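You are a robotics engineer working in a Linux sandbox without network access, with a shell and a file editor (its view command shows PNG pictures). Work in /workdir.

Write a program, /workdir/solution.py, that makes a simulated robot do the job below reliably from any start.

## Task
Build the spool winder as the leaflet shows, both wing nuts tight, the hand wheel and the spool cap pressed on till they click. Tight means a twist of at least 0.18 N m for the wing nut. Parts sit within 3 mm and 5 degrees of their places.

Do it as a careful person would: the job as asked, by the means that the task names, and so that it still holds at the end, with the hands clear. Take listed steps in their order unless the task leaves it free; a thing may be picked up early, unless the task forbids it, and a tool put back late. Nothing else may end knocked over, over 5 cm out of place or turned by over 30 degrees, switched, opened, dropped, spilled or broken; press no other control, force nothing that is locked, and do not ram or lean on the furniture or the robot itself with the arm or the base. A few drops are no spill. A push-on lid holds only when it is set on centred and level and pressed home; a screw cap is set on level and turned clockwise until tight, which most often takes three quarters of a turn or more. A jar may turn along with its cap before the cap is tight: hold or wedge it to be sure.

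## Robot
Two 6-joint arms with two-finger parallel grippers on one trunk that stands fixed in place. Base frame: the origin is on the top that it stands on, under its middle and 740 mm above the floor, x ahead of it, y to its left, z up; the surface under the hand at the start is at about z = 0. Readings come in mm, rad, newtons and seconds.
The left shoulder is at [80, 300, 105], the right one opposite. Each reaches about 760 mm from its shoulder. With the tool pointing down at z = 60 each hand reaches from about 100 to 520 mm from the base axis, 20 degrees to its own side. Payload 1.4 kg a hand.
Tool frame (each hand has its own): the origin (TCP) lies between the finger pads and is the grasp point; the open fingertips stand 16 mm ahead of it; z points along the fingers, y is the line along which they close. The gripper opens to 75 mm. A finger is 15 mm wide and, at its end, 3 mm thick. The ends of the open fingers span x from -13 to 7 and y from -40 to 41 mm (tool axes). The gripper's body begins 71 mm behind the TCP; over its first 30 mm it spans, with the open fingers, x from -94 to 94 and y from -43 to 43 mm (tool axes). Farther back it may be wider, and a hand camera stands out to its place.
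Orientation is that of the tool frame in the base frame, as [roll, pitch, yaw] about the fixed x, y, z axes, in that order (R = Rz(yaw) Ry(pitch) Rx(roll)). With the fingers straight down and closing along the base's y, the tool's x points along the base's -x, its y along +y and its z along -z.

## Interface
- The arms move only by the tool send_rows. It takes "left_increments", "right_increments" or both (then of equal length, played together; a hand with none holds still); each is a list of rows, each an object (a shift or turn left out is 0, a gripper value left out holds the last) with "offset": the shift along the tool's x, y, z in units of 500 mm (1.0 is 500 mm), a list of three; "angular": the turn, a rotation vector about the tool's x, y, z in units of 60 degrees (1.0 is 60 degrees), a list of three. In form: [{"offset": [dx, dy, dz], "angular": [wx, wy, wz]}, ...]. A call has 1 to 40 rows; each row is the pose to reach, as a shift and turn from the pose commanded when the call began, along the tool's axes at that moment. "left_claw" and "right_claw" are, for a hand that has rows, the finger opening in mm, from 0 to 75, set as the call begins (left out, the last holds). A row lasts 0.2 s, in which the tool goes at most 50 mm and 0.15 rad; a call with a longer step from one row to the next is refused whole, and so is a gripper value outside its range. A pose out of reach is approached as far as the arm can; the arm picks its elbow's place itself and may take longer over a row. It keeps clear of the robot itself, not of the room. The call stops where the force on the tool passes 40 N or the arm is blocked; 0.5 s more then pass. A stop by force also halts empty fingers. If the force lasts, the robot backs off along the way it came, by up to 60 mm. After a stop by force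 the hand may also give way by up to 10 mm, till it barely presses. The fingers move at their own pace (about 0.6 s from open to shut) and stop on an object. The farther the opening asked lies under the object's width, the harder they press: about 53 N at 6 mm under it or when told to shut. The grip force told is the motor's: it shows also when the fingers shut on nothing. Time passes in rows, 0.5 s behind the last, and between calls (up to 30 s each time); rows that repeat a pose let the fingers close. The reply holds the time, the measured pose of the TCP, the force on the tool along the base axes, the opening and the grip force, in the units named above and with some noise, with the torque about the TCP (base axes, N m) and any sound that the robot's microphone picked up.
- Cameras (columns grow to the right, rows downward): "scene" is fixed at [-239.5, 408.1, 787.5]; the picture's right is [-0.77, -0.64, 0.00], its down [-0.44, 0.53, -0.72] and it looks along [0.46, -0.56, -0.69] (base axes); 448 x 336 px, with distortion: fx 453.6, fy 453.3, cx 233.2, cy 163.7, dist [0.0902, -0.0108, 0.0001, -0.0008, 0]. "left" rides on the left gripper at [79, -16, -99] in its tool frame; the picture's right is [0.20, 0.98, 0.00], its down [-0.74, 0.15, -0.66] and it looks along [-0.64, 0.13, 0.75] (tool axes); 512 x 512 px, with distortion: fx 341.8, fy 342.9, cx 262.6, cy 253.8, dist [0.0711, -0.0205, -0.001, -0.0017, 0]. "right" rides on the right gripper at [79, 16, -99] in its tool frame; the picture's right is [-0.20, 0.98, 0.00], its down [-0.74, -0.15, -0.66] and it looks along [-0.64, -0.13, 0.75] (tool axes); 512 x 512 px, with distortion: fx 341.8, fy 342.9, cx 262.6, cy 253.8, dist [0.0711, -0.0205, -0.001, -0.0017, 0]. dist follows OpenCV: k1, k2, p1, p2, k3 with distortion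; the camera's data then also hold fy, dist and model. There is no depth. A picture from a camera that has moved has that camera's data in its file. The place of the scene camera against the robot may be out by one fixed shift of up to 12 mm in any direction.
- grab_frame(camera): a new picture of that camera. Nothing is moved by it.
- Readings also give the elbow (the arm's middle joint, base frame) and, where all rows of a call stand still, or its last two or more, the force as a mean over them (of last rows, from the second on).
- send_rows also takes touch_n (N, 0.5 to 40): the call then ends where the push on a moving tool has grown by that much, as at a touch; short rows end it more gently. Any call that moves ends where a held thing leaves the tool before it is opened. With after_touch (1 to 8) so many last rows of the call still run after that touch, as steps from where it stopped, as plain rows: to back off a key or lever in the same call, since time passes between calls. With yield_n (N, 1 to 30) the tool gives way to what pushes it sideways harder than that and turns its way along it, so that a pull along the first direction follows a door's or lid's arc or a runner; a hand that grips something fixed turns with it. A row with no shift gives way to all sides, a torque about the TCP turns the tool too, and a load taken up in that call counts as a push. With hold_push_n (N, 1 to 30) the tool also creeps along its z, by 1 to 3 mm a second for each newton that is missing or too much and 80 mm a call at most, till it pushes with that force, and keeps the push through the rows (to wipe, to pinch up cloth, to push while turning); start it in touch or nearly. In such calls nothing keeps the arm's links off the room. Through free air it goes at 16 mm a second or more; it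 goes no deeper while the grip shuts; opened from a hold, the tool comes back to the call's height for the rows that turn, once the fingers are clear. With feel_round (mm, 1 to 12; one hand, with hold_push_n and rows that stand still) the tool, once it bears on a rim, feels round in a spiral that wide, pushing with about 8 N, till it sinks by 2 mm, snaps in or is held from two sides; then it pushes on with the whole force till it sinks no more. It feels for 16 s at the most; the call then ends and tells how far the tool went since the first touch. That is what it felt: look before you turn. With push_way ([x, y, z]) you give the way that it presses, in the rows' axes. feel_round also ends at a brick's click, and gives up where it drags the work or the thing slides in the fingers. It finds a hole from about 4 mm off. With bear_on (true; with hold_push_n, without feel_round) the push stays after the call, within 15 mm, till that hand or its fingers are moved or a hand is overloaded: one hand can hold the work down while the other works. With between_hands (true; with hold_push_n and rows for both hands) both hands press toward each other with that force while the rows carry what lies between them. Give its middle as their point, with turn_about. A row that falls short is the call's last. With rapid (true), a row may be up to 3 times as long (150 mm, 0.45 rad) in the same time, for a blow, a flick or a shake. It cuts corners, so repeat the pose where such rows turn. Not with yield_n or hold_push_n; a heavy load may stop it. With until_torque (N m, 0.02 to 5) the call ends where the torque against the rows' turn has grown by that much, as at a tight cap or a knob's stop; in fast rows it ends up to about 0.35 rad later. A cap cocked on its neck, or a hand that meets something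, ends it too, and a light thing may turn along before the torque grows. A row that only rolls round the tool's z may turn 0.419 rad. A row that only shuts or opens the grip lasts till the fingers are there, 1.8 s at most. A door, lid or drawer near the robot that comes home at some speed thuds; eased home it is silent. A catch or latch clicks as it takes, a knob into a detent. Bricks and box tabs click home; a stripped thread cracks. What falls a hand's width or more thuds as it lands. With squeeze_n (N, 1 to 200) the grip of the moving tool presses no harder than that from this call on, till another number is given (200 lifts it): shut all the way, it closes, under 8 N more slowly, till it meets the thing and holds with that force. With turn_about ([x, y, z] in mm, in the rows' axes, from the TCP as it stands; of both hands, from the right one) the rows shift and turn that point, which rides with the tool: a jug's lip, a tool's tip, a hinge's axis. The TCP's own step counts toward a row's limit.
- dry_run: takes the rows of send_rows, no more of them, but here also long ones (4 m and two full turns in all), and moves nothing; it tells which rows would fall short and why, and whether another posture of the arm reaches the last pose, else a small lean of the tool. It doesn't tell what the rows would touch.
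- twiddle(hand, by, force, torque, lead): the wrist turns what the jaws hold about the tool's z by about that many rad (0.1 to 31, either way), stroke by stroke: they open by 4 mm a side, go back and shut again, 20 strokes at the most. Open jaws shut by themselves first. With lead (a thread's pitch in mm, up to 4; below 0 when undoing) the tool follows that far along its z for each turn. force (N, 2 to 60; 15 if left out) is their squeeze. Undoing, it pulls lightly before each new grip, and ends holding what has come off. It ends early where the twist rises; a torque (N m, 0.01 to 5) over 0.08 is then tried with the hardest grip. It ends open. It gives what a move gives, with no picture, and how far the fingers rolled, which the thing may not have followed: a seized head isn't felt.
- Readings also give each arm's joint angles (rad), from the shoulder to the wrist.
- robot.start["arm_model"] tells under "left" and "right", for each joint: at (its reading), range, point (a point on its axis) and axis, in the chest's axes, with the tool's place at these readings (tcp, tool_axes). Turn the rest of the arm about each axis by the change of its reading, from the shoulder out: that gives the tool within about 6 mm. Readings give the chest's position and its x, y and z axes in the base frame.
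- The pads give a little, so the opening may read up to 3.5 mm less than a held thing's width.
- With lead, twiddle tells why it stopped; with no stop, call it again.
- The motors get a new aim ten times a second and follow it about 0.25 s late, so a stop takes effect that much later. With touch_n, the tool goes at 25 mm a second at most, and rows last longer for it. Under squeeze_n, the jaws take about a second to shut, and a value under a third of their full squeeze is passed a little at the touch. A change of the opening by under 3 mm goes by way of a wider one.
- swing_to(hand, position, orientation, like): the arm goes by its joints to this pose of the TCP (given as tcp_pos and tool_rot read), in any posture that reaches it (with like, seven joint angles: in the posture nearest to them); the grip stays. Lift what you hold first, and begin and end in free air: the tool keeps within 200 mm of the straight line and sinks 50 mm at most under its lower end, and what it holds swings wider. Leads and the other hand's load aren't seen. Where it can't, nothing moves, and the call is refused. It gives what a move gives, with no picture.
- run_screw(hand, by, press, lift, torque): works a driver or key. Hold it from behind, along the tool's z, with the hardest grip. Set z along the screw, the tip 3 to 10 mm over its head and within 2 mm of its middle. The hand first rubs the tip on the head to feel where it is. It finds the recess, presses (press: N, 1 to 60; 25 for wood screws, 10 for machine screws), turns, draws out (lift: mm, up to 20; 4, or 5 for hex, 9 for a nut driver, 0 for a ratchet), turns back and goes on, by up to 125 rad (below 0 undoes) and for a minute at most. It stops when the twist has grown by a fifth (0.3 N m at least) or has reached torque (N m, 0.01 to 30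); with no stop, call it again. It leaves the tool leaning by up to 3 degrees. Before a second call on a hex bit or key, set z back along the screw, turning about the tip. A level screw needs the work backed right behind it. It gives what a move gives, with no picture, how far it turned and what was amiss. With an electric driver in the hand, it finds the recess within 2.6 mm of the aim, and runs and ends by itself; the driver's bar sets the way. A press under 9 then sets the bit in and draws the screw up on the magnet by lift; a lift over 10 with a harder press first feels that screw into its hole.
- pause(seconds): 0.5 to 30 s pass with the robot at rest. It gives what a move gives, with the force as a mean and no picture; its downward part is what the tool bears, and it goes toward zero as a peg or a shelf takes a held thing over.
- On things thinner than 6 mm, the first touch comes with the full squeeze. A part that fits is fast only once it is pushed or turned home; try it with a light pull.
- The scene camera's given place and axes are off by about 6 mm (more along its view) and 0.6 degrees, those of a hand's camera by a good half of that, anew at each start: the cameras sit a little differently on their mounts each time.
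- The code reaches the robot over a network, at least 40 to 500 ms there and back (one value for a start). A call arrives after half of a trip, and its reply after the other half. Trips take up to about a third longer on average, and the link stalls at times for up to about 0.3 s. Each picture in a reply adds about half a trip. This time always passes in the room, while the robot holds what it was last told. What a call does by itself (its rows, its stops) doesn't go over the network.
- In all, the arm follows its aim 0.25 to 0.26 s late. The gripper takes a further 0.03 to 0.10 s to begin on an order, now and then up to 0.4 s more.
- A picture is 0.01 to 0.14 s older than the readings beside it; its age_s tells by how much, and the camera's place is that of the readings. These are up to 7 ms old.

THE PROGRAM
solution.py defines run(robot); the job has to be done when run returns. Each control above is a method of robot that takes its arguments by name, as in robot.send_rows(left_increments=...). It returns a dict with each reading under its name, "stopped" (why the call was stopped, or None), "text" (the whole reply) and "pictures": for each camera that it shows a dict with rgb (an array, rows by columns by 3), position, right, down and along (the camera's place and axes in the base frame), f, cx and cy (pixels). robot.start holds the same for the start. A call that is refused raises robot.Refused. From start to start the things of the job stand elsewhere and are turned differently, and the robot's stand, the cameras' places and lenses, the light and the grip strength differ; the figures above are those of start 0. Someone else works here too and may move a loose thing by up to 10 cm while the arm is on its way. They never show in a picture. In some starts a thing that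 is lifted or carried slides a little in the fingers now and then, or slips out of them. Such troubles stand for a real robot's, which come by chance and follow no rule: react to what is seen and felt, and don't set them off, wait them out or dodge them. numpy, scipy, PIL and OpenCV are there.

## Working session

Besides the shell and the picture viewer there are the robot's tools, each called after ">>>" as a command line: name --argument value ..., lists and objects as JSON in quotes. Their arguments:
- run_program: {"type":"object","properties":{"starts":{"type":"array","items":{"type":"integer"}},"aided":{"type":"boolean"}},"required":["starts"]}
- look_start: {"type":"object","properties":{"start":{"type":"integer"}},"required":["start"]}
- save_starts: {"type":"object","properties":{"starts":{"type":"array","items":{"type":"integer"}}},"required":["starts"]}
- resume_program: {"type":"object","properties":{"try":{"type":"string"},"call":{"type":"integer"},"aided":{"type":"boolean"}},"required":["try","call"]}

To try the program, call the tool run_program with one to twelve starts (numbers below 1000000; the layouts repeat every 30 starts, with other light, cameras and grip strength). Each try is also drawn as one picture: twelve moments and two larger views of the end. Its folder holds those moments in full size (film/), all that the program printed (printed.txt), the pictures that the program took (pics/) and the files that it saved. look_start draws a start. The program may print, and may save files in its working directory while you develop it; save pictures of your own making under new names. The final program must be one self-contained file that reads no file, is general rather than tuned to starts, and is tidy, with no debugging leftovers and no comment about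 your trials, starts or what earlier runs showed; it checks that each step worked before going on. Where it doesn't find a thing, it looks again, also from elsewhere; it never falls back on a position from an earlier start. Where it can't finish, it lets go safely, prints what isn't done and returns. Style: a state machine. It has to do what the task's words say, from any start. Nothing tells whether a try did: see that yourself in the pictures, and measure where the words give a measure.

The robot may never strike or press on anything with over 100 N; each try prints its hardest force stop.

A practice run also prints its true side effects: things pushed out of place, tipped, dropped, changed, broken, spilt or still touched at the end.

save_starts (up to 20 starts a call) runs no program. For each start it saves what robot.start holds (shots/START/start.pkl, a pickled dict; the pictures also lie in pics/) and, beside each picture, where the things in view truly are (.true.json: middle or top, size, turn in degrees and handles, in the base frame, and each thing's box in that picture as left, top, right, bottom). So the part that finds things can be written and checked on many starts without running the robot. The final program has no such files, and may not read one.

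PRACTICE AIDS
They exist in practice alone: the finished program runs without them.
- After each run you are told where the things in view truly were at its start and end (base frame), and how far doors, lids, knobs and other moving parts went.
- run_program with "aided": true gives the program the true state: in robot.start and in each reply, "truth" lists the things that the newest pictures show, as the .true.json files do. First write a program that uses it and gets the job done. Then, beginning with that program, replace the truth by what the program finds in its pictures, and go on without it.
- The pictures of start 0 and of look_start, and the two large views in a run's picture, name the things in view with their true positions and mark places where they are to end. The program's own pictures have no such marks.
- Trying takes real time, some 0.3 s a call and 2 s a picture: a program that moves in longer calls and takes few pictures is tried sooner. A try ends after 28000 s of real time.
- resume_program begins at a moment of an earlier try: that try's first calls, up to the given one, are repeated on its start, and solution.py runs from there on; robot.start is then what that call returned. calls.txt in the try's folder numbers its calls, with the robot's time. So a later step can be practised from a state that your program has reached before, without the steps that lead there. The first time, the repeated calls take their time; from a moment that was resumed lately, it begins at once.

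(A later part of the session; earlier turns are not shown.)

```bash
cd /workdir && cat src/h_job.py
```

```text
# ---------------------------------------------------------------- the job

# Radius, bearing, height, tilt and yaw of the poses from which each arm looks over the bench.
SURVEY = [(390, -45, 175, 15, 0), (390, -15, 175, 15, 0), (390, 15, 175, 15, 0), (390, 45, 175, 15, 0),
          (230, 30, 240, 22, 0), (290, -60, 155, 0, 0), (290, -20, 155, 0, -10), (280, 0, 160, -12, -85),
          (290, 20, 155, 0, 10), (280, 35, 160, -12, 85), (290, 60, 155, 0, 20), (165, 70, 155, 0, 0),
          (180, 35, 145, 0, -105), (165, 25, 155, 0, 0), (165, -25, 155, 0, 0), (180, -35, 145, 0, 105),
          (165, -70, 155, 0, 0), (190, -112, 155, 0, 0)]
PARKED = (200, -70, 150)
GAP = 4.0               # height over the mouth at which a part is lined up
SEATED = 1.3            # a part is felt to be home when it is less than this above its seat
SEEN_SEATED = 2.2       # the same for what a picture shows
PROUD = 12.0            # up to this height above its seat a part can be let go and taken anew
PITCH = 1.0
THREAD = 6.05           # how far a wing nut runs down its stud
SNUG, TIGHT = 0.12, 0.33    # N m beyond the twist of a nut that runs freely
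NUT_LIFT = 1.5          # the fingers take a nut anew this much higher, so that they do not rub on the bridge
MISSES = 4              # tries at the seat after which a part is put down and taken anew
PATIENCE = 260          # effort allowed for one step: 1 for each state and 10 for each setback


class Builder:
    """The state machine. Each state is a method that returns the next one."""

    def __init__(self, robot):
        self.arms, self.troubles = [Arm(robot, hand) for hand in SIDE], (Setback, robot.Refused)
        self.todo = list(LEAFLET)
        self.room = self.base = self.part = self.hold = self.grasp = None
        self.arm, self.holding = self.arms[-1], False
        self.origin = self.spot = None      # where the held part was taken, and where on the bench it is to go
        self.lost = None                    # a thing that has to be looked for
        self.pending = None                 # how to go on with a part that is to stay on its seat
        self.turn = self.level = self.stroke_end = self.stroke_length = 0.0
        self.unseen = 0                     # how often the part was sought on its seat since it was last held
        self.handled = self.felt_on_seat = False
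        self.effort = self.misses = 0
        self.failed, self.doubted, self.free_twists = [], [], []

    def advance(self, state):
        self.effort += 1
        if self.effort > PATIENCE:
            return self.give_up()
        try:
            return state()
        except self.troubles as trouble:
            print(f"{state.__name__}: {trouble}")
            trace('SETBACK', state.__name__, trouble); self.setbacks = getattr(self, 'setbacks', 0) + 1  # DEV
            self.effort += 10
            return self.recover

    # ------------------------------------------------------------ helpers

    @property
    def step(self):
        return self.todo[0]

    def ways_to_seat(self):
        return [[self.base.frame @ frame for frame in self.step.way(turn)] for turn in self.step.turns]

    def over_seat(self, level, turn=None):
        """The tool pose that holds the part over its seat, with its underside at a level."""
        return self.base.frame @ self.step.frame(self.turn if turn is None else turn, level) @ self.grasp

    def on_base(self):
        """The frame of the held part on the base."""
        return inverse(self.base.frame) @ self.arm.tool @ inverse(self.grasp)

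    def height(self):
        return self.on_base()[2, 3]

    def has_part(self):
        return -5.5 < self.arm.opening - self.hold.width < 2

    def take_hold(self):
        self.arm.set_fingers(0)
        if not self.has_part():
            raise Setback(f"the fingers missed the {self.part.kind.name}")
        self.holding, self.unseen, self.felt_on_seat = True, 0, self.pending is not None

    def check_grip(self):
        self.part.frame = self.arm.tool @ inverse(self.grasp)
        if not self.has_part():
            raise Setback(f"the {self.part.kind.name} slipped out of the fingers")

    def let_go(self):
        arm = self.arm
        arm.set_fingers(max(self.hold.loose, arm.opening + 4))
        self.holding = False
        arm.lift(35, 8)

    def load(self):
        """Points of what the hand holds, in the tool frame."""
        return apply(inverse(self.grasp), self.part.kind.skin) if self.holding else np.zeros((0, 3))

    def rise(self):
        arm = self.arm
        for tool in islice(self.room.lofts(arm, arm.tool, arm.opening, self.load()), 0, None, 4):
            with suppress(NoWay):
                arm.play(arm.line(tool, 25))
                break
        if arm.adrift:
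            arm.swing(arm.q)

    def travel(self, target, opening=None):
        """Goes up, across and down; a target that cannot be got to is noted for the planner."""
        arm = self.arm
        if opening or arm.adrift:
            self.rise()
        if opening:
            arm.set_fingers(opening)
        try:
            arm.play(self.room.route(arm, target, arm.opening, self.load()) + arm.shake(arm.joints(target), rows=5))
        except NoWay:
            self.failed.append(target)
            raise

    def park(self):
        self.travel(around(self.arm.hand, *PARKED))

    def change_to(self, arm):
        if arm is not self.arm:
            self.park()
            self.arm = arm

    def see_on_bench(self, view, body):
        """Notes where exactly a picture from close by shows a loose thing."""
        others = self.room.others(body)
        if any(body in self.room.carried_by(other) for other in others):
            frame, share = body.frame, fit(view, body, (0.5, 0.5, 0.3, 0.02, 0.02, 0), others)[1] + 0.06
        else:
            turnable = body.lean > 0 or body.kind.period > 2
            starts = [body]
            if turnable and body.kind.radius < 50:
                settled = Body(body.kind, settle(body, [view], 60 * DEG)[0])
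                starts = [settled, Body(body.kind, shift(*body.middle - settled.middle) @ settled.frame)]
            frame, share = max((fit(view, start, (3, 3, 0, 0, 0, 0.05 * turnable), others, search=shifts_within(5, 0.5))
                                for start in starts + [body] * (body.lean > 0)), key=lambda result: result[1])
        trace('seen', body.kind.name, frame[:3, 3] - body.place, 'turn %.1f' % (norm(rotvec(frame @ inverse(body.frame))) / DEG), round(share, 2)); keep(view, 'approach', Body(body.kind, frame))  # DEV
        if share < (0.42 if body.kind is NUT else 0.48):
            self.lost = body
            self.doubted.append(replace(body))
            raise Setback(f"the {body.kind.name} is not where it was")
        self.room.put(body, frame)

    def see_base(self, view, *in_front):
        """Follows the base, which slides easily, in a picture taken over the seat."""
        seat = apply(self.base.frame, (self.step.x, self.step.y, 0))
        old = self.base.frame  # DEV
        frame, share = track(view, self.base, seat, [*in_front, *self.room.others(self.base)])
        trace('   base', apply(frame, (self.step.x, self.step.y, 0)) - seat, 'yaw %.2f' % (wrap(yaw_of(frame) - yaw_of(old)) / DEG), 'z %.2f' % frame[2, 3], round(share, 2))  # DEV
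        if share < 0.45:
            keep(view, 'baselost', self.base)  # DEV
            self.lost = self.base
            raise Setback("the base is not where it was")
        self.base.frame = frame

    def see_on_seat(self, view, level, reach):
        """The level at which a picture shows the part on the axis of its seat, and the share of its edges."""
        part = Body(self.step.kind, self.base.frame @ self.step.frame(self.turn, level))
        frame, share = fit(view, part, (0.1, 0.1, 2, 0, 0, 0.05 * (part.kind.period > 0)), [self.base],
                           search=np.arange(-2, reach + 0.1, 0.25)[:, None] * UP)
        trace('   on seat', apply(inverse(self.base.frame @ self.step.frame(0)), frame[:3, 3]), round(share, 2)); keep(view, 'seat', Body(part.kind, frame), self.base)  # DEV
        return (inverse(self.base.frame) @ frame)[2, 3], share

    def find_on_seat(self, level, reach):
        """The same for a part that has been let go, in a new picture."""
        view = self.arm.look()
        self.part.frame = self.base.frame @ self.step.frame(self.turn, level)
        self.see_base(view, self.part)
        level, share = self.see_on_seat(view, level, reach)
        self.unseen += 1
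        if share < 0.33:
            raise Setback(f"the {self.part.kind.name} is not on its seat")
        return level, share

    def see_in_hand(self, view, level=None):
        """Measures the grasp anew; a part that rests on something is known to be at that level."""
        part, resting = self.part, level is not None
        part.frame = view.tool @ inverse(centred(self.grasp, inverse(self.grasp)[:3, 3]))
        old, axes = part.frame, rz(yaw_of(view.tool @ pose(rz(np.pi / 2))) - np.pi / 2)  # DEV
        if resting:
            part.frame = shift(z=level - (inverse(self.base.frame) @ part.frame)[2, 3]) @ part.frame
        frame, share = fit_held(view, part, resting, 0.3 - 0.08 * resting * min(self.misses, 3))
        trace('   in hand', (frame[:3, 3] - old[:3, 3]) @ axes, rotvec(frame @ inverse(old)) @ axes / DEG, round(share, 2)); keep(view, 'hand', Body(part.kind, frame))  # DEV
        if share > 0.35:
            part.frame, self.grasp = frame, inverse(frame) @ view.tool

    def on_stud(self, level):
        """Whether the held nut, which rests at about this level, is seen to be centred on its stud."""
        view = self.arm.look()
        self.check_grip()
        self.see_base(view, self.part)
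        self.see_in_hand(view, level)
        trace('thread', self.on_base()[:3, 3] - self.step.frame(0)[:3, 3])  # DEV
        return norm(self.on_base()[:2, 3] - (self.step.x, self.step.y)) < 1.3 + 0.1 * self.misses

    def landing(self):
        """By how much the part would miss the mouth if only the shoulder sank, the gap, and its rates by joint."""
        arm, step = self.arm, self.step
        bottom = (arm.tool @ inverse(self.grasp))[:3, 3]
        rates = jacobian(arm.hand, arm.q + arm.model.errors[:6])
        rates = rates[:3] + np.cross(rates[3:].T, bottom - arm.tool[:3, 3]).T
        miss = bottom - apply(self.base.frame, (step.x, step.y, step.mouth - 0.5))
        return miss - rates[:, 1] * miss[2] / rates[2, 1], miss[2] - 0.5, rates

    def sink(self):
        """Jiggles the part down, a few mm at a time, till it is home or stays put."""
        arm, before = self.arm, np.inf
        while self.step.z + SEATED < self.height() < before - 1.5:
            before = self.height()
            path = arm.line(self.over_seat(max(before - 6, self.step.z - 3)), 2, lead=0.5)
            arm.play([q + 0.4 * SHAKE * (-1) ** i for i, q in enumerate(path)] + path[-1:])
            trace('   sunk', self.on_base()[:3, 3] - self.step.frame(0)[:3, 3], arm.reply[arm.hand + '_force'])  # DEV

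    def stroke(self, start, end, lift=0.0):
        """Joint angles that take the hand round the stud."""
        turns = np.linspace(start, end, int(abs(end - start) / 0.125) + 2)
        return self.arm.follow([self.over_seat(self.level + lift, turn) for turn in turns])

    def screw_to(self, turn, force):
        """Turns the held nut while bearing down on it, and reckons how far down that takes it."""
        self.arm.play([self.arm.bearing_down(q, force) for q in self.stroke(self.turn, turn)])
        self.level, self.turn = max(self.level - PITCH * (self.turn - turn) / (2 * np.pi), self.step.z), turn

    def shift_grasp(self, strokes):
        """Moves the grasp back round the nut; after an odd quarter turn it is on the tips of the wings."""
        angle = strokes * self.stroke_length
        self.grasp, self.stroke_end = pose(rz(angle)) @ self.grasp, self.stroke_end - angle
        self.hold = HOLDS[NUT] if abs(self.grasp[1, 1]) > 0.5 else WING_TIPS

    def ease_off(self, force):
        self.arm.play([self.arm.bearing_down(self.arm.q, share * force) for share in (0.7, 0.4, 0.15)]
                      + self.arm.shake(self.arm.q, 0.5, 3))

    # ------------------------------------------------------------ finding and choosing

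    def survey(self):
        """Looks over the whole bench, calibrates the arms and takes stock."""
        views = []
        for arm in self.arms:
            for spot in SURVEY:
                arm.swing(backward(arm.hand, around(arm.hand, *spot)))
                views.append(arm.look())
            arm.swing(backward(arm.hand, around(arm.hand, *PARKED)))
        models, miss = calibrate(views)
        trace('calibrated', round(miss, 2)); keep_survey(views, models)  # DEV
        if miss > 1.0:
            raise Setback("the pictures of the bench do not agree")
        for arm in self.arms:
            arm.model = models[arm.hand]
        bodies = take_stock(views, [BASE, HOLDER], ROBOT_PARTS, close_to((300, -150, 0)))
        if len(bodies) < 2:
            raise Setback("the base or the axles are not in sight")
        self.base, holder = sorted(bodies, key=lambda body: body.kind is HOLDER)
        bodies += take_stock(views, [step.kind for step in LEAFLET if step.kind is not AXLE],
                             ROBOT_PARTS + bodies, close_to(self.base.place))
        self.room = Room(views, bodies + axles_in(holder, views))
        return self.choose

    def search(self):
        """Looks for a thing round the place where it was, and then all over the bench."""
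        lost, room, views = self.lost, self.room, [self.arm.look()]
        near, on_plate = area_round(lost, 130), [(PLATE, area_round(self.base, 0))] * (lost.kind in FALLS)
        lookouts = [(arm, backward(arm.hand, around(arm.hand, *spot))) for arm, spot in product(self.arms, SURVEY)
                    if not self.holding or (arm is self.arm and spot[0] > 200)]
        known = room.others(lost, *room.carried_by(lost)) + ROBOT_PARTS + self.doubted[-3:-1]
        nearest = best_lookouts([arm.model.camera(q) for arm, q in lookouts], ground_grid(near)[::8, ::8])
        for chosen, area in ((nearest, near), (sorted(set(range(len(lookouts))) - set(nearest)), BENCH_AREA)):
            for arm, q in (lookouts[i] for i in chosen):
                with suppress(NoWay):
                    self.change_to(arm)
                    self.travel(arm.model.tool(q), None if self.holding else FULLY_OPEN)
                    views.append(arm.look())
                    keep(views[-1], 'search')  # DEV
            for found in take_stock(views, [lost.kind], known, room.whereabouts(lost, self.base, self.handled),
                                    [(0.0, area), *on_plate], leans_of(lost.kind)):
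                trace('found', lost.kind.name, found.place, 'lean', found.lean, 'moved', found.place - lost.place)  # DEV
                room.put(lost, found.frame)
< truncated lines 281-350 >
...ith their pads."""
        arm, part, target = self.arm, self.part, self.part.frame @ self.grasp
        self.handled = True
        arm.go(target, 12)
        off = arm.tool[:3, 3] - target[:3, 3]
        if off[2] > 3.5 or norm(off) > 7:
            raise Setback("the fingers came down on something")
        self.take_hold()
        trace('closed', arm.opening, 'off', off)  # DEV
        self.grasp = centred(self.grasp, apply(inverse(arm.tool), part.place))
        self.origin, arm.clicked = part.frame, False
        self.room.bodies.remove(part)
        arm.lift(16, 5)
        return self.carry

    def carry(self):
        self.check_grip()
        self.travel(self.over_seat(self.step.mouth + HOVER) if self.spot is None
                    else shift(z=HOVER) @ self.spot @ self.grasp)
        self.check_grip()
        return self.align if self.spot is None else self.set_down

    def set_down(self):
        """Puts the part on the bench, from where it can be taken with a better grasp."""
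        arm = self.arm
        self.see_in_hand(arm.look())
        arm.go(shift(z=-0.7) @ self.spot @ self.grasp, 5)
        trace('set down', (arm.tool @ inverse(self.grasp))[:3, 3] - self.spot[:3, 3], arm.reply[arm.hand + '_force'])  # DEV
        self.room.put(self.part, self.spot)
        self.lost, self.misses = self.part if self.spot[2, 2] < 0.999 else None, 0
        self.let_go()
        return self.search if self.lost else self.choose

    # ------------------------------------------------------------ fitting

    def align(self):
        """Brings the part just over the mouth of its seat, with both in the picture."""
        arm, part = self.arm, self.part
        view = arm.look()
        self.see_in_hand(view)
        self.see_base(view, part)
        # After repeated misses the aim wanders round the place that the pictures give.
        aside = rz(2.4 * self.misses) @ (0.6 * np.sqrt(max(self.misses - 1, 0)), 0, 0)
        _, _, rates = self.landing()
        arm.go(shift(*aside + rates[:, 1] * GAP / rates[2, 1]) @ self.over_seat(self.step.mouth), 6)
        lag = np.zeros(6)
        for attempt in range(6):
            self.check_grip()
            self.see_base(arm.look(), part)
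            miss, gap, rates = self.landing()
            trace('   miss', miss, 'gap', round(gap, 2))  # DEV
            if norm(miss - aside) < 0.5 + 0.08 * attempt:
                break
            lag += arm.aim - arm.q
            q = np.where(WRIST, arm.q + lag / (attempt + 1.7), arm.aim)
            q[3:5] -= np.linalg.solve(rates[:2, 3:5], (miss - aside)[:2])
            arm.play(arm.shake(q, WRIST))
        return self.land

    def land(self):
        """Lowers the part into the mouth by the shoulder alone, so that the other joints stay stuck."""
        arm = self.arm
        _, gap, rates = self.landing()
        landed = arm.aim.copy()
        landed[1] = arm.q[1] + FRICTION_LAG[1] - (gap + 4) / rates[2, 1]
        arm.play(np.linspace(arm.aim, landed, 8)[2:])
        trace('landed', round(self.height() - self.step.mouth, 2), arm.reply[arm.hand + '_force'])  # DEV
        self.check_grip()
        return self.start_thread if self.step.kind is NUT else self.work_down

    def work_down(self):
        """Works the part down to its seat; where it hangs, it is lifted and turned a little."""
        arm, step = self.arm, self.step
        for nudge in (1, -2, 1.5, 0):
            self.sink()
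            if arm.clicked and step.clicks or self.height() < (step.mouth - 3 if step.clicks else step.z + SEATED):
                return self.press
            if not nudge or (self.height() > step.mouth - 2 and step.kind is not WHEEL):
                break
            level = self.height() + 3
            self.turn += nudge * step.nudge
            trace('   nudge', nudge)  # DEV
            arm.play(arm.line(shift(z=3) @ arm.tool))
            arm.go(self.over_seat(level))
        view = arm.look()
        self.check_grip()
        self.see_base(view, self.part)
        self.misses += 1
        if self.height() > step.mouth - 2:
            self.see_in_hand(view, step.mouth)
        elif self.see_on_seat(view, step.z, PROUD)[0] < step.z + SEATED:
            return self.press
        elif self.misses % 2 == 0 and self.height() < min(step.mouth - 4, step.z + PROUD - 1):
            return self.press
        raise Setback(f"the {step.kind.name} does not go down")

    def press(self):
        """Pushes the part home: lightly, or harder and harder till it clicks."""
        arm, step = self.arm, self.step
        self.pending = self.revisit
        for force in (8, 12, 16, 20, 24) if step.clicks else (4,):
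            arm.play(arm.shake(arm.bearing_down(arm.joints(self.over_seat(self.height())), force), 0.7, 5))
            trace('   pressed', force, self.on_base()[:3, 3] - step.frame(0)[:3, 3], arm.reply[arm.hand + '_force'], arm.clicked)  # DEV
            if arm.clicked:
                break
        self.ease_off(force)
        return self.release

    def release(self):
        self.turn = yaw_of(self.on_base())
        self.let_go()
        return self.verify

    def revisit(self):
        self.travel(self.over_seat(self.step.z + 35 + 12 * self.unseen), self.hold.wide)
        return self.verify

    def verify(self):
        """Ticks the step off if the part is clearly seen on its seat; else takes hold of it again."""
        step = self.step
        self.level, share = self.find_on_seat(step.z, PROUD)
        proud = self.level > step.z + (1.0 if step.clicks and not self.arm.clicked else SEEN_SEATED)
        trace('VERIFY', step.kind.name, round(self.level - step.z, 2))  # DEV
        if proud or (share < 0.55 and not self.felt_on_seat):
            if step.kind is NUT:
                return self.straddle
            self.arm.set_fingers(self.hold.loose)
            self.arm.go(self.over_seat(self.level), 10)
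            self.take_hold()
            self.pending = None
            return self.work_down
        if step.clicks:
            print(f"The {step.kind.name} " + ("has clicked." if self.arm.clicked else "is home; no click was heard."))
        self.base.kind = joined(self.base.kind, step.kind, step.frame(self.turn))
        self.base.frame = upright(*self.base.place[:2], 0, yaw_of(self.base.frame))
        self.todo.pop(0)
        self.effort, self.misses, self.failed, self.doubted, self.pending, self.handled = 0, 0, [], [], None, False
        self.setbacks = 0  # DEV
        return self.choose

    # ------------------------------------------------------------ wing nuts

    def start_thread(self):
        """Gives the nut its first stroke, and lets go if it is seen to sit on its stud both before and after."""
        arm, step, first = self.arm, self.step, self.turn + BACK_TURN
        arm.play(arm.shake(arm.bearing_down(arm.q, 3), 0.7))
        if self.on_stud(step.mouth - 0.4):
            self.level, self.pending = step.z + THREAD, self.straddle
            self.screw_to(first - FIRST_STROKE, 3.5)
            self.ease_off(3)
            if self.on_stud(step.mouth - 0.75):
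                self.turn = yaw_of(self.on_base())
                self.let_go()
                return self.straddle
            self.screw_to(first, 0)
        self.pending, self.misses = None, self.misses + 1
        raise Setback("the wing nut is beside its stud")

    def straddle(self):
        """Brings the open fingers down round the nut, in a posture that suits the strokes."""
        arms = sorted(self.arms, key=lambda arm: arm is not self.arm)
        move = Planner(self.room, arms, self.part, self.failed).winding(self.base.frame @ self.step.frame(0))
        if not move.arm:
            raise Setback("there is no room to turn the wing nut")
        self.change_to(move.arm)
        self.failed.append(move.way[0] @ move.grasp)
        start, self.stroke_end = (yaw_of(inverse(self.base.frame) @ move.way[i]) for i in (0, -1))
        self.grasp, self.stroke_length, self.free_twists = move.grasp, (start - self.stroke_end) % (2 * np.pi), [0.05]
        self.shift_grasp(np.ceil((self.stroke_end + 0.06 - self.turn) / self.stroke_length))
        trace('straddle', move.arm.hand, round(move.cost, 1), 'tilt', round(np.degrees(np.arcsin(-self.grasp[2, 0]))), round(self.turn / DEG), round(self.stroke_end / DEG), 'length', round(self.stroke_length / DEG))  # DEV
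        self.travel(self.over_seat(self.level + 25), PAST_WINGS)
        self.see_base(self.arm.look(), self.part)
        self.arm.go(self.over_seat(self.level + NUT_LIFT), 10)
        return self.regrip

    def regrip(self):
        """Looks whether the nut is as far down as reckoned, and takes hold of it again."""
        seen, _ = self.find_on_seat(self.level, 2)
        trace('regrip seen %.2f reckoned %.2f' % (seen - self.step.z, self.level - self.step.z), self.on_base()[:3, 3] - (self.step.x, self.step.y, self.level))  # DEV
        self.level = max(np.clip(self.level, seen - 2, seen + 1.2), self.step.z)
        if norm(self.on_base()[:3, 3] - (self.step.x, self.step.y, self.level + 1)) > 1.8:
            self.arm.go(self.over_seat(self.level + NUT_LIFT))
        self.take_hold()
        return self.wind

    def wind(self):
        """Turns the nut briskly, to the end of the stroke or till it is half a turn from its seat."""
        free = 2 * np.pi * ((self.level - self.step.z) / PITCH - 0.5)
        if free > 0.3:
            self.screw_to(max(self.turn - free, self.stroke_end), 2.5)
            self.free_twists.append(self.arm.twist)
            trace('   wound', self.on_base()[:3, 3] - self.step.frame(0)[:3, 3], self.arm.twist)  # DEV
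        return self.tighten if self.turn > self.stroke_end else self.reach_back

    def tighten(self):
        """Turns on by small steps till the nut holds back, bearing down the harder the more the base turns along."""
        arm, base, stud = self.arm, replace(self.base), apply(self.base.frame, (self.step.x, self.step.y, 0))
        force, twists, slip, tight = HOLD_DOWN, [0.0], 0.0, False
        arm.play([arm.bearing_down(arm.q, share * force) for share in (0.25, 0.5, 0.75, 1)])
        while self.turn > self.stroke_end and not tight:
            self.screw_to(max(self.turn - (4 if twists[-1] > SNUG else 9) * DEG, self.stroke_end), force)
            twists.append(arm.twist - np.median(self.free_twists))
            if twists[-1] > SNUG:
                frame, share = track(arm.look(), base, stud, self.room.others(self.base))
                base.frame = frame if share > 0.45 else base.frame
                slip = wrap(yaw_of(self.base.frame) - yaw_of(base.frame))
                force = max(force, HOLD_DOWN + 10 * ramp(slip, 2 * DEG, 7 * DEG))
                trace('      slip %.1f twist %.2f share %.2f z %.1f' % (slip / DEG, twists[-1], share, self.height() - self.step.z))  # DEV
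            tight = np.mean(twists[-2:]) > TIGHT - 0.08 * ramp(slip, 8 * DEG, 16 * DEG)
        trace('   tighten to %.0f' % (self.turn / DEG), 'level %.2f' % (self.level - self.step.z), np.array(twists[1:]))  # DEV
        self.ease_off(force)
        if slip > 2 * DEG:
            self.base.frame, self.turn, self.stroke_end = base.frame, self.turn + slip, self.stroke_end + slip
        if not tight:
            return self.reach_back
        print(f"The wing nut holds against {np.mean(twists[-2:]):.2f} N m.")
        self.pending = self.revisit
        return self.release

    def reach_back(self):
        """Opens past the wings and goes back for the next stroke."""
        arm = self.arm
        arm.set_fingers(PAST_WINGS)
        self.holding, back = False, self.stroke(self.turn, self.turn + self.stroke_length, lift=3)
        self.shift_grasp(1)
        arm.play(back + arm.shake(arm.joints(self.over_seat(self.level + NUT_LIFT)), rows=6))
        return self.regrip

    # ------------------------------------------------------------ setbacks and the end

    def recover(self):
        """Gets the hand into the open after a setback and decides where to go on."""
        if self.room is None:
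            return self.survey
        arm = self.arm
        if self.holding and self.pending:
            self.holding, self.turn = False, yaw_of(self.on_base())
        if self.holding and not self.has_part():
            self.note_fall()
        if arm.tool[2, 3] < TRAVEL_LEVEL:
            with suppress(NoWay):
                arm.play([arm.q])
            if self.part and not self.holding:
                self.let_go()
            arm.lift(45, 4)
        self.rise()
        if self.pending and self.unseen >= 3:
            self.pending, self.lost = None, self.part
            self.room.put(self.part, self.part.frame)
        if self.lost:
            return self.search
        return self.pending or (self.try_again if self.holding else self.choose)

    def note_fall(self):
        """Guesses where a part that slipped has got to: on to its seat, back into the holder, or on the bench."""
        part, way = self.part, (self.arm.tool - self.origin)[:3, 3] * (1, 1, 0)
        self.holding = False
        if norm(self.on_base()[:2, 3] - (self.step.x, self.step.y)) < 6:
            self.pending = self.revisit
            return
        self.room.put(part, self.origin)
        if part.kind is not AXLE or norm(way) > 25:
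            part.frame, self.lost = shift(*0.8 * way) @ self.origin, part

    def try_again(self):
        """Takes the held part to its seat once more, unless that keeps failing."""
        planner = Planner(self.room, self.arms, self.part, self.failed)
        move = planner.carrying(self.arm, self.grasp, self.ways_to_seat())
        if self.spot is not None or move.cost > 80 or self.misses >= MISSES:
            return self.put_aside
        self.turn = yaw_of(inverse(self.base.frame) @ move.way[0])
        return self.carry

    def put_aside(self):
        """Chooses a place on the bench for the held part, so that its step can begin afresh."""
        planner = Planner(self.room, self.arms, self.part, self.failed)
        move = planner.carrying(self.arm, self.grasp, sum(planner.spots(0, self.arm.tool[:3, 3])[:20], []))
        if move.arm:
            self.spot, self.todo[0] = move.way[-1], LEAFLET[-len(self.todo)]
        return self.carry

    def give_up(self):
        """Puts down what the hand still holds, and ends."""
        with suppress(*self.troubles):
            self.recover()
            if self.holding:
                self.put_aside()
                if self.carry() == self.set_down:
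                    self.set_down()
        return self.finish()

    def finish(self):
        if self.room:
            with suppress(*self.troubles):
                self.park()
        print("Not done: " + ", ".join(step.kind.name for step in self.todo) if self.todo else "The winder is built.")


def run(robot):
    builder = Builder(robot)
    state = builder.survey
    while state:
        state = builder.advance(state)
```

```bash
cd /workdir && sed -n 276,352p src/h_job.py; cat src/g_plan.py
```

```text
                    keep(views[-1], 'search')  # DEV
            for found in take_stock(views, [lost.kind], known, room.whereabouts(lost, self.base, self.handled),
                                    [(0.0, area), *on_plate], leans_of(lost.kind)):
                trace('found', lost.kind.name, found.place, 'lean', found.lean, 'moved', found.place - lost.place)  # DEV
                room.put(lost, found.frame)
                room.account_for(lost)
                self.lost = None
                return self.recover
        self.doubted = []
        self.effort += PATIENCE / 4
        raise Setback(f"the {lost.kind.name} is nowhere to be seen")

    def choose(self):
        """Picks the part, arm and grasp for the next step."""
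        if not self.todo:
            return self.finish
        step = self.step
        if not step.turns:
            return self.read_square
        parts = [body for body in self.room.bodies if body.kind is step.kind]
        fallen = [body for body in parts if body.lean]
        planners = [Planner(self.room, self.arms, body, self.failed) for body in fallen or parts]
        if not planners:
            self.lost = Body(step.kind, self.base.frame)
            return self.search
        ways, self.spot = self.ways_to_seat(), None
        move = cheapest(planner.direct(planner.part.frame, ways) for planner in planners
                        if not planner.part.lean or step.kind in (AXLE, POST))
        detour = cheapest(planner.detour(ways) for planner in planners if move.cost > DETOUR + 1)
        if detour.cost < move.cost:
            move, self.spot = detour, detour.way[-1]
        if not move.arm:
            self.lost = planners[0].part
            self.doubted.append(replace(self.lost))
            raise Setback(f"there is no way to take the {step.kind.name} to its seat")
        self.change_to(move.arm)
        self.part, self.hold, self.grasp = move.part, move.hold, move.grasp
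        self.turn = yaw_of(inverse(self.base.frame) @ move.way[0])
        trace('==', step.kind.name, move.arm.hand, self.part.place, 'lean', self.part.lean, 'cost', round(move.cost, 1), 'tilt', *(round(np.degrees(np.arcsin(-(f @ self.grasp)[2, 0]))) for f in (self.part.frame, move.way[0])), 'turn', round(self.turn / DEG), '' if self.spot is None else f'FERRY {self.spot[:2, 3]}')  # DEV
        return self.approach

    def read_square(self):
        """Looks how the square end of the crank is turned, since the hand wheel has to match it."""
        step = self.step
        move = Planner(self.room, self.arms, Body(CAP, self.base.frame @ step.frame(0))).viewing()
        if not move.arm:
            raise Setback("there is no way to look at the crank")
        self.change_to(move.arm)
        self.travel(move.way[0] @ move.grasp, FULLY_OPEN)
        view = self.arm.look()
        self.see_base(view)
        turn = square_turn(view, self.base.frame @ step.frame(0, step.mouth))
        trace('square', round(turn / DEG, 1)); keep(view, 'square', Body(CRANK, self.base.frame @ step.frame(turn, PLATE)))  # DEV
        self.todo[0] = replace(step, turns=tuple(turn + np.arange(4) * np.pi / 2))
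        return self.choose

    # ------------------------------------------------------------ fetching

    def approach(self):
        """Goes over the part and looks where exactly it is."""
        part, room, before = self.part, self.room, self.part.frame
        above = shift(*self.hold.above(part.kind, before @ self.grasp)) @ before @ self.grasp
        self.travel(above, self.hold.wide)
        self.failed.append(above)
        view = self.arm.look()
        for body in [other for other in room.bodies if part in room.carried_by(other)] + [part]:
            self.see_on_bench(view, body)
        change = inverse(before) @ part.frame
        if norm(change[:3, 3]) < 4 and norm(rotvec(change)) < 15 * DEG:
            return self.pick
        self.failed.pop()
        return self.choose

    def pick(self):
        """Takes the part, which the fingers centre and bring in line with their pads."""
        arm, part, target = self.arm, self.part, self.part.frame @ self.grasp
        self.handled = True
# ---------------------------------------------------------------- the leaflet, and how to hold each part

TILTS = tuple(np.array([10, 0, 18, 26, -10, 33, -17, 40, -24, 46, -30, -36]) * DEG)
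STEEP = 20 * DEG        # beyond this tilt the camera cannot tell well enough how a part sits in the fingers
DETOUR = 6.0            # cost of putting a part down on the way to its seat


@dataclass(frozen=True)
class Hold:
    """Where the fingers take a part: its width there, and the height down to which they reach.

    `cant` tells by how many degrees the hand may lean sideways to get the part out of a corner.
    """
    width: float
    low: float
    cant: float = 0.0
    turns: tuple = ANY_TURN

    def tool(self, turn, tilt, cant=0.0):
        """The tool in the frame of the part; a leaning finger grips near its lower corner."""
        x, low = 3 * np.clip(tilt / (20 * DEG), -1, 1), max(self.low, 1.5 + abs(cant) * self.wide / 2)
        return pose(grip(turn, tilt, cant), (low + (5.5 - abs(x)) * np.sin(abs(tilt))) * UP) @ shift(-x, 0, -16)

    def above(self, kind, tool):
        """The shift from the grasp to where the hand first looks; a hand that leans back or aside comes in aslant."""
        way = UP - tool[2, 1] * tool[:3, 1] if tool[2, 0] < 0.2 else tool[:3, 2]
        return max(42, kind.height - self.low + 10) * way / way[2]

    @property
    def wide(self):
        return min(self.width + 14, FULLY_OPEN)

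    @property
    def loose(self):
        return self.width + 9


@dataclass(frozen=True)
class LyingHold(Hold):
    """Takes a part that lies as in the frame `rest` across its axis, at the level `low` along that axis."""
    rest: np.ndarray = None

    def tool(self, turn, tilt, cant=0.0):
        tip = pose(grip(turn, tilt, cant), apply(self.rest, self.low * UP)) @ shift(z=4)
        tip[2, 3] = max(tip[2, 3], 0.5 + 5.5 * np.sin(abs(tilt)) + abs(cant) * self.width / 2)
        return inverse(self.rest) @ tip @ shift(z=-16)


def squared(grasp):
    """A grasp turned so that the pads lie along the axis of the part."""
    across = grasp[:3, 1]
    return pose(rot(np.arcsin(across[2]) * unit(np.cross(UP, across))) @ grasp[:3, :3], grasp[:3, 3])


def centred(grasp, place):
    """The grasp once the fingers have shut on a part that was at this place in the tool frame."""
    return inverse(pose(squared(grasp)[:3, :3].T, place * (1, 0, 1)))


HOLDS = {AXLE: Hold(8, 15), CRANK: Hold(14, 12.5, 9), SMALL_IDLER: Hold(31, 2, 7), LARGE_IDLER: Hold(43, 2, 6),
         SPINDLE: Hold(14, 19, 7), PILLAR: Hold(16, 3, 14), BRIDGE: Hold(26, 1.8, 6, (0, np.pi)),
         NUT: Hold(14, 2, 7, (0, np.pi)), COLLAR: Hold(36, 1.8, 4), WHEEL: Hold(56, 7, 8),
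         SPOOL: Hold(58, 16, 8), CAP: Hold(26, 3, 13), POST: Hold(16, 22, 9), ROLLER: Hold(22, 1.8, 14)}


@dataclass(frozen=True)
class Step:
    """One part and its seat on the base. Its underside first meets something at the level `mouth`."""
    kind: Kind
    x: float
    y: float
    z: float
    mouth: float
    turns: tuple = ANY_TURN
    clicks: bool = False

    @property
    def nudge(self):
        """The turn that may free the part where it hangs."""
        return 0.8 * np.pi / self.kind.teeth if self.kind.teeth else (0.6 if self.kind is BRIDGE else 10) * DEG

    def frame(self, turn, level=None):
        return upright(self.x, self.y, self.z if level is None else level, turn)

    def way(self, turn):
        """Frames on the base through which the part gets to its seat."""
        if self.kind is NUT:
            return [self.frame(turn, self.mouth + HOVER)] + [self.frame(turn + BACK_TURN - by, self.mouth - 2)
                                                             for by in np.linspace(0, FIRST_STROKE, 10)]
        return [self.frame(turn, level) for level in np.linspace(self.mouth + HOVER, self.z, 3)]


AXLE_TOP, STUD_TOP, BRIDGE_TOP, SHAFT_TOP = 38.0, 44.8, 37.9, 72.8
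HOVER = 15.0
FIRST_STROKE = 135 * DEG
BACK_TURN = 25 * DEG    # of the first stroke, kept in hand to get a nut off its stud again
PAST_WINGS = 42.0       # opening with which the fingers pass the wings of a nut
HOLD_DOWN = 13.0        # force on a nut that keeps the base from turning with it
WING_TIPS = Hold(30, 2)
GEARS = CRANK, SMALL_IDLER, LARGE_IDLER, SPINDLE
LEAFLET = (*(Step(AXLE, x, ROW, 4, PLATE) for x in AXLE_X),
           *(Step(gear, x, ROW, PLATE, AXLE_TOP) for gear, x in zip(GEARS, AXLE_X)),
           *(Step(PILLAR, x, ROW, PLATE, STUD_TOP) for x in STUD_X),
           Step(BRIDGE, 0, ROW, 30, SHAFT_TOP, turns=(0,)),
           *(Step(NUT, x, ROW, BRIDGE_TOP, STUD_TOP) for x in STUD_X),
           Step(COLLAR, AXLE_X[3], ROW, BRIDGE_TOP, SHAFT_TOP),
           Step(WHEEL, AXLE_X[0], ROW, 40, 50, turns=(), clicks=True),
           Step(SPOOL, AXLE_X[3], ROW, 45.7, SHAFT_TOP),
           Step(CAP, AXLE_X[3], ROW, SHAFT_TOP, 80.7, clicks=True),
           Step(POST, 0, POST_Y, 4.2, PLATE),
           Step(ROLLER, 0, POST_Y, 51.2, 68.2))


@dataclass
class Move:
    """A way to take a part somewhere: `grasp` is the tool in the part's frame, `way` the frames it passes."""
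    cost: float = np.inf
    arm: Arm = None
    part: Body = None
    hold: Hold = None
    grasp: np.ndarray = None
    way: list = None


def cheapest(moves):
    return min(moves, key=lambda move: move.cost, default=Move())


def lowered_to(frame):
    return [shift(z=height) @ frame for height in (30, 15, 0)]


class Planner:
    """Chooses arm, grasp and turn for a part; `failed` are tool poses that did not work before."""

    def __init__(self, room, arms, part, failed=()):
        self.room, self.arms, self.part, self.failed = room, arms, part, failed
        self.hold, self.known = HOLDS[part.kind], {}
        if part.lean:
            fall = FALLS[part.kind]
            self.hold = LyingHold(fall.width, fall.level, 12, (0, np.pi), lying(part.kind, part.lean))

    def awkwardness(self, arm, way, grasp, opening, force=0):
        tools = [frame @ grasp for frame in way]
        key = arm.hand, opening, len(way), (tools[-1].round(3) + 0.0).tobytes()
            self.known[key] = self.posture_cost(arm, tools, opening, force)

    def posture_cost(self, arm, tools, opening, force):
        """Cost of the postures along a way; infinite if one is out of reach or touches something."""
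        if any(arm.margin(tool) < 0.08 for tool in tools[::-1]):
            return np.inf
        joints = [arm.joints(tool) for tool in tools]
        own = min(arm.own_clearance(arm.bearing_down(q, push), opening) for q, push in product(joints, {0, force}))
        clearance = self.room.hand_clearance(tools, opening, self.part) if own > -10 else 0
        if clearance < 0.5:
            return np.inf
        return ((joints[0][5] + joints[-1][5]) ** 2 / 8 + 4 * ramp(min(map(arm.margin, tools)), 0.35, 0.08)
                + 5 * ramp(clearance, 6, 0) / clearance + 100 * ramp(own, 18, -10) ** 3
                + 30 * sum(ramp(np.linalg.norm((tools[0] - bad)[:3, :3]), 0.6, 0) for bad in self.failed
                           if norm((tools[0] - bad)[:3, 3]) < 20))

    def carrying(self, arm, grasp, ways):
        """The best of some ways for a part that is held with this grasp."""
        return cheapest(Move(self.awkwardness(arm, way, grasp, self.hold.loose), arm, self.part, self.hold, grasp, way)
                        for way in ways)

    def direct(self, start, ways, to_seat=True):
        """The best move that takes the part from a frame along one of the ways."""
        best, cants = Move(), (0,) if to_seat else np.array([0, 1, -1]) * self.hold.cant * DEG
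        for cant, tilt, arm, turn in product(cants, TILTS, self.arms, self.hold.turns):
            grasp, cost = self.hold.tool(turn, tilt, cant), ((tilt - TILTS[0]) / (22 * DEG)) ** 2 + 4 * (cant != 0)
            if to_seat:
                cost = 2.5 * cost + 12 * (abs(grasp[2, 0]) > np.sin(STEEP))
            if cost < best.cost:
                above = self.hold.above(self.part.kind, start @ grasp)
                way = [shift(*share * above) @ start for share in (1, 0.6, 0.3, 0)]
                cost += 0.5 * self.awkwardness(arm, way, grasp, self.hold.wide)
            if cost < best.cost:
                move = self.carrying(arm, squared(grasp), ways)
                best = cheapest([best, replace(move, cost=move.cost + cost, grasp=grasp)])
        return best

    def spots(self, lean, goal):
        """For each free place, the ways down to it; places between the part and its goal come first."""
        spots = sorted(self.room.free_spots(self.part, lean),
                       key=lambda frames: norm(norm(frames[0][:3, 3] - np.array([goal, self.part.place]))))
        return [[lowered_to(frame) for frame in frames] for frames in spots]

    def by_way_of_bench(self, ways):
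        """The first of two moves, for a part that cannot go any of the ways in one."""
        options = []
        for spot in self.spots(self.part.lean, ways[0][-1][:3, 3]):
            for ends in [spot] if self.hold.turns == ANY_TURN else [[way] for way in spot[::3]]:
                first = self.direct(self.part.frame, ends, to_seat=False)
                second = self.direct(first.way[-1], ways) if first.arm else first
                if second.arm:
                    options.append(replace(first, cost=first.cost + DETOUR + second.cost))
            if len(options) >= 6:
                break
        return cheapest(options)

    def detour(self, ways):
        """A move to another place on the bench that helps the part on: one that rights it, or else shifts it."""
        if self.part.lean:
            ways = sum(self.spots(FALLS[self.part.kind].rests[self.part.lean], ways[0][-1][:3, 3])[:10], [])
            move = self.direct(self.part.frame, ways, to_seat=False)
            if move.arm:
                return move
        return self.by_way_of_bench(ways)

    def viewing(self):
        """The best posture from which to look at the part."""
        above = [[shift(z=50) @ self.part.frame]]
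        return cheapest(self.carrying(arm, self.hold.tool(turn, TILTS[0]), above)
                        for arm, turn in product(self.arms, ANY_TURN))

    def winding(self, seat):
        """The best half turn, or else quarter turn, in which to wind a nut down to its seat, again and again."""
        best = Move()
        for quarters, tilt, arm, turn in product((2, 1), sorted(TILTS, key=abs), self.arms, ANY_TURN):
            cost = (tilt / (10 * DEG)) ** 2 + (arm is not self.arms[0]) + 10 * (quarters == 1)
            if cost < best.cost:
                grasp = self.hold.tool(0, tilt)
                way = [seat @ pose(rz(turn - i * np.pi / 14)) for i in range(7 * quarters + 1)]
                cost += self.awkwardness(arm, way, grasp, PAST_WINGS, HOLD_DOWN)
                best = cheapest([best, Move(cost, arm, self.part, self.hold, grasp, way)])
        return best
```

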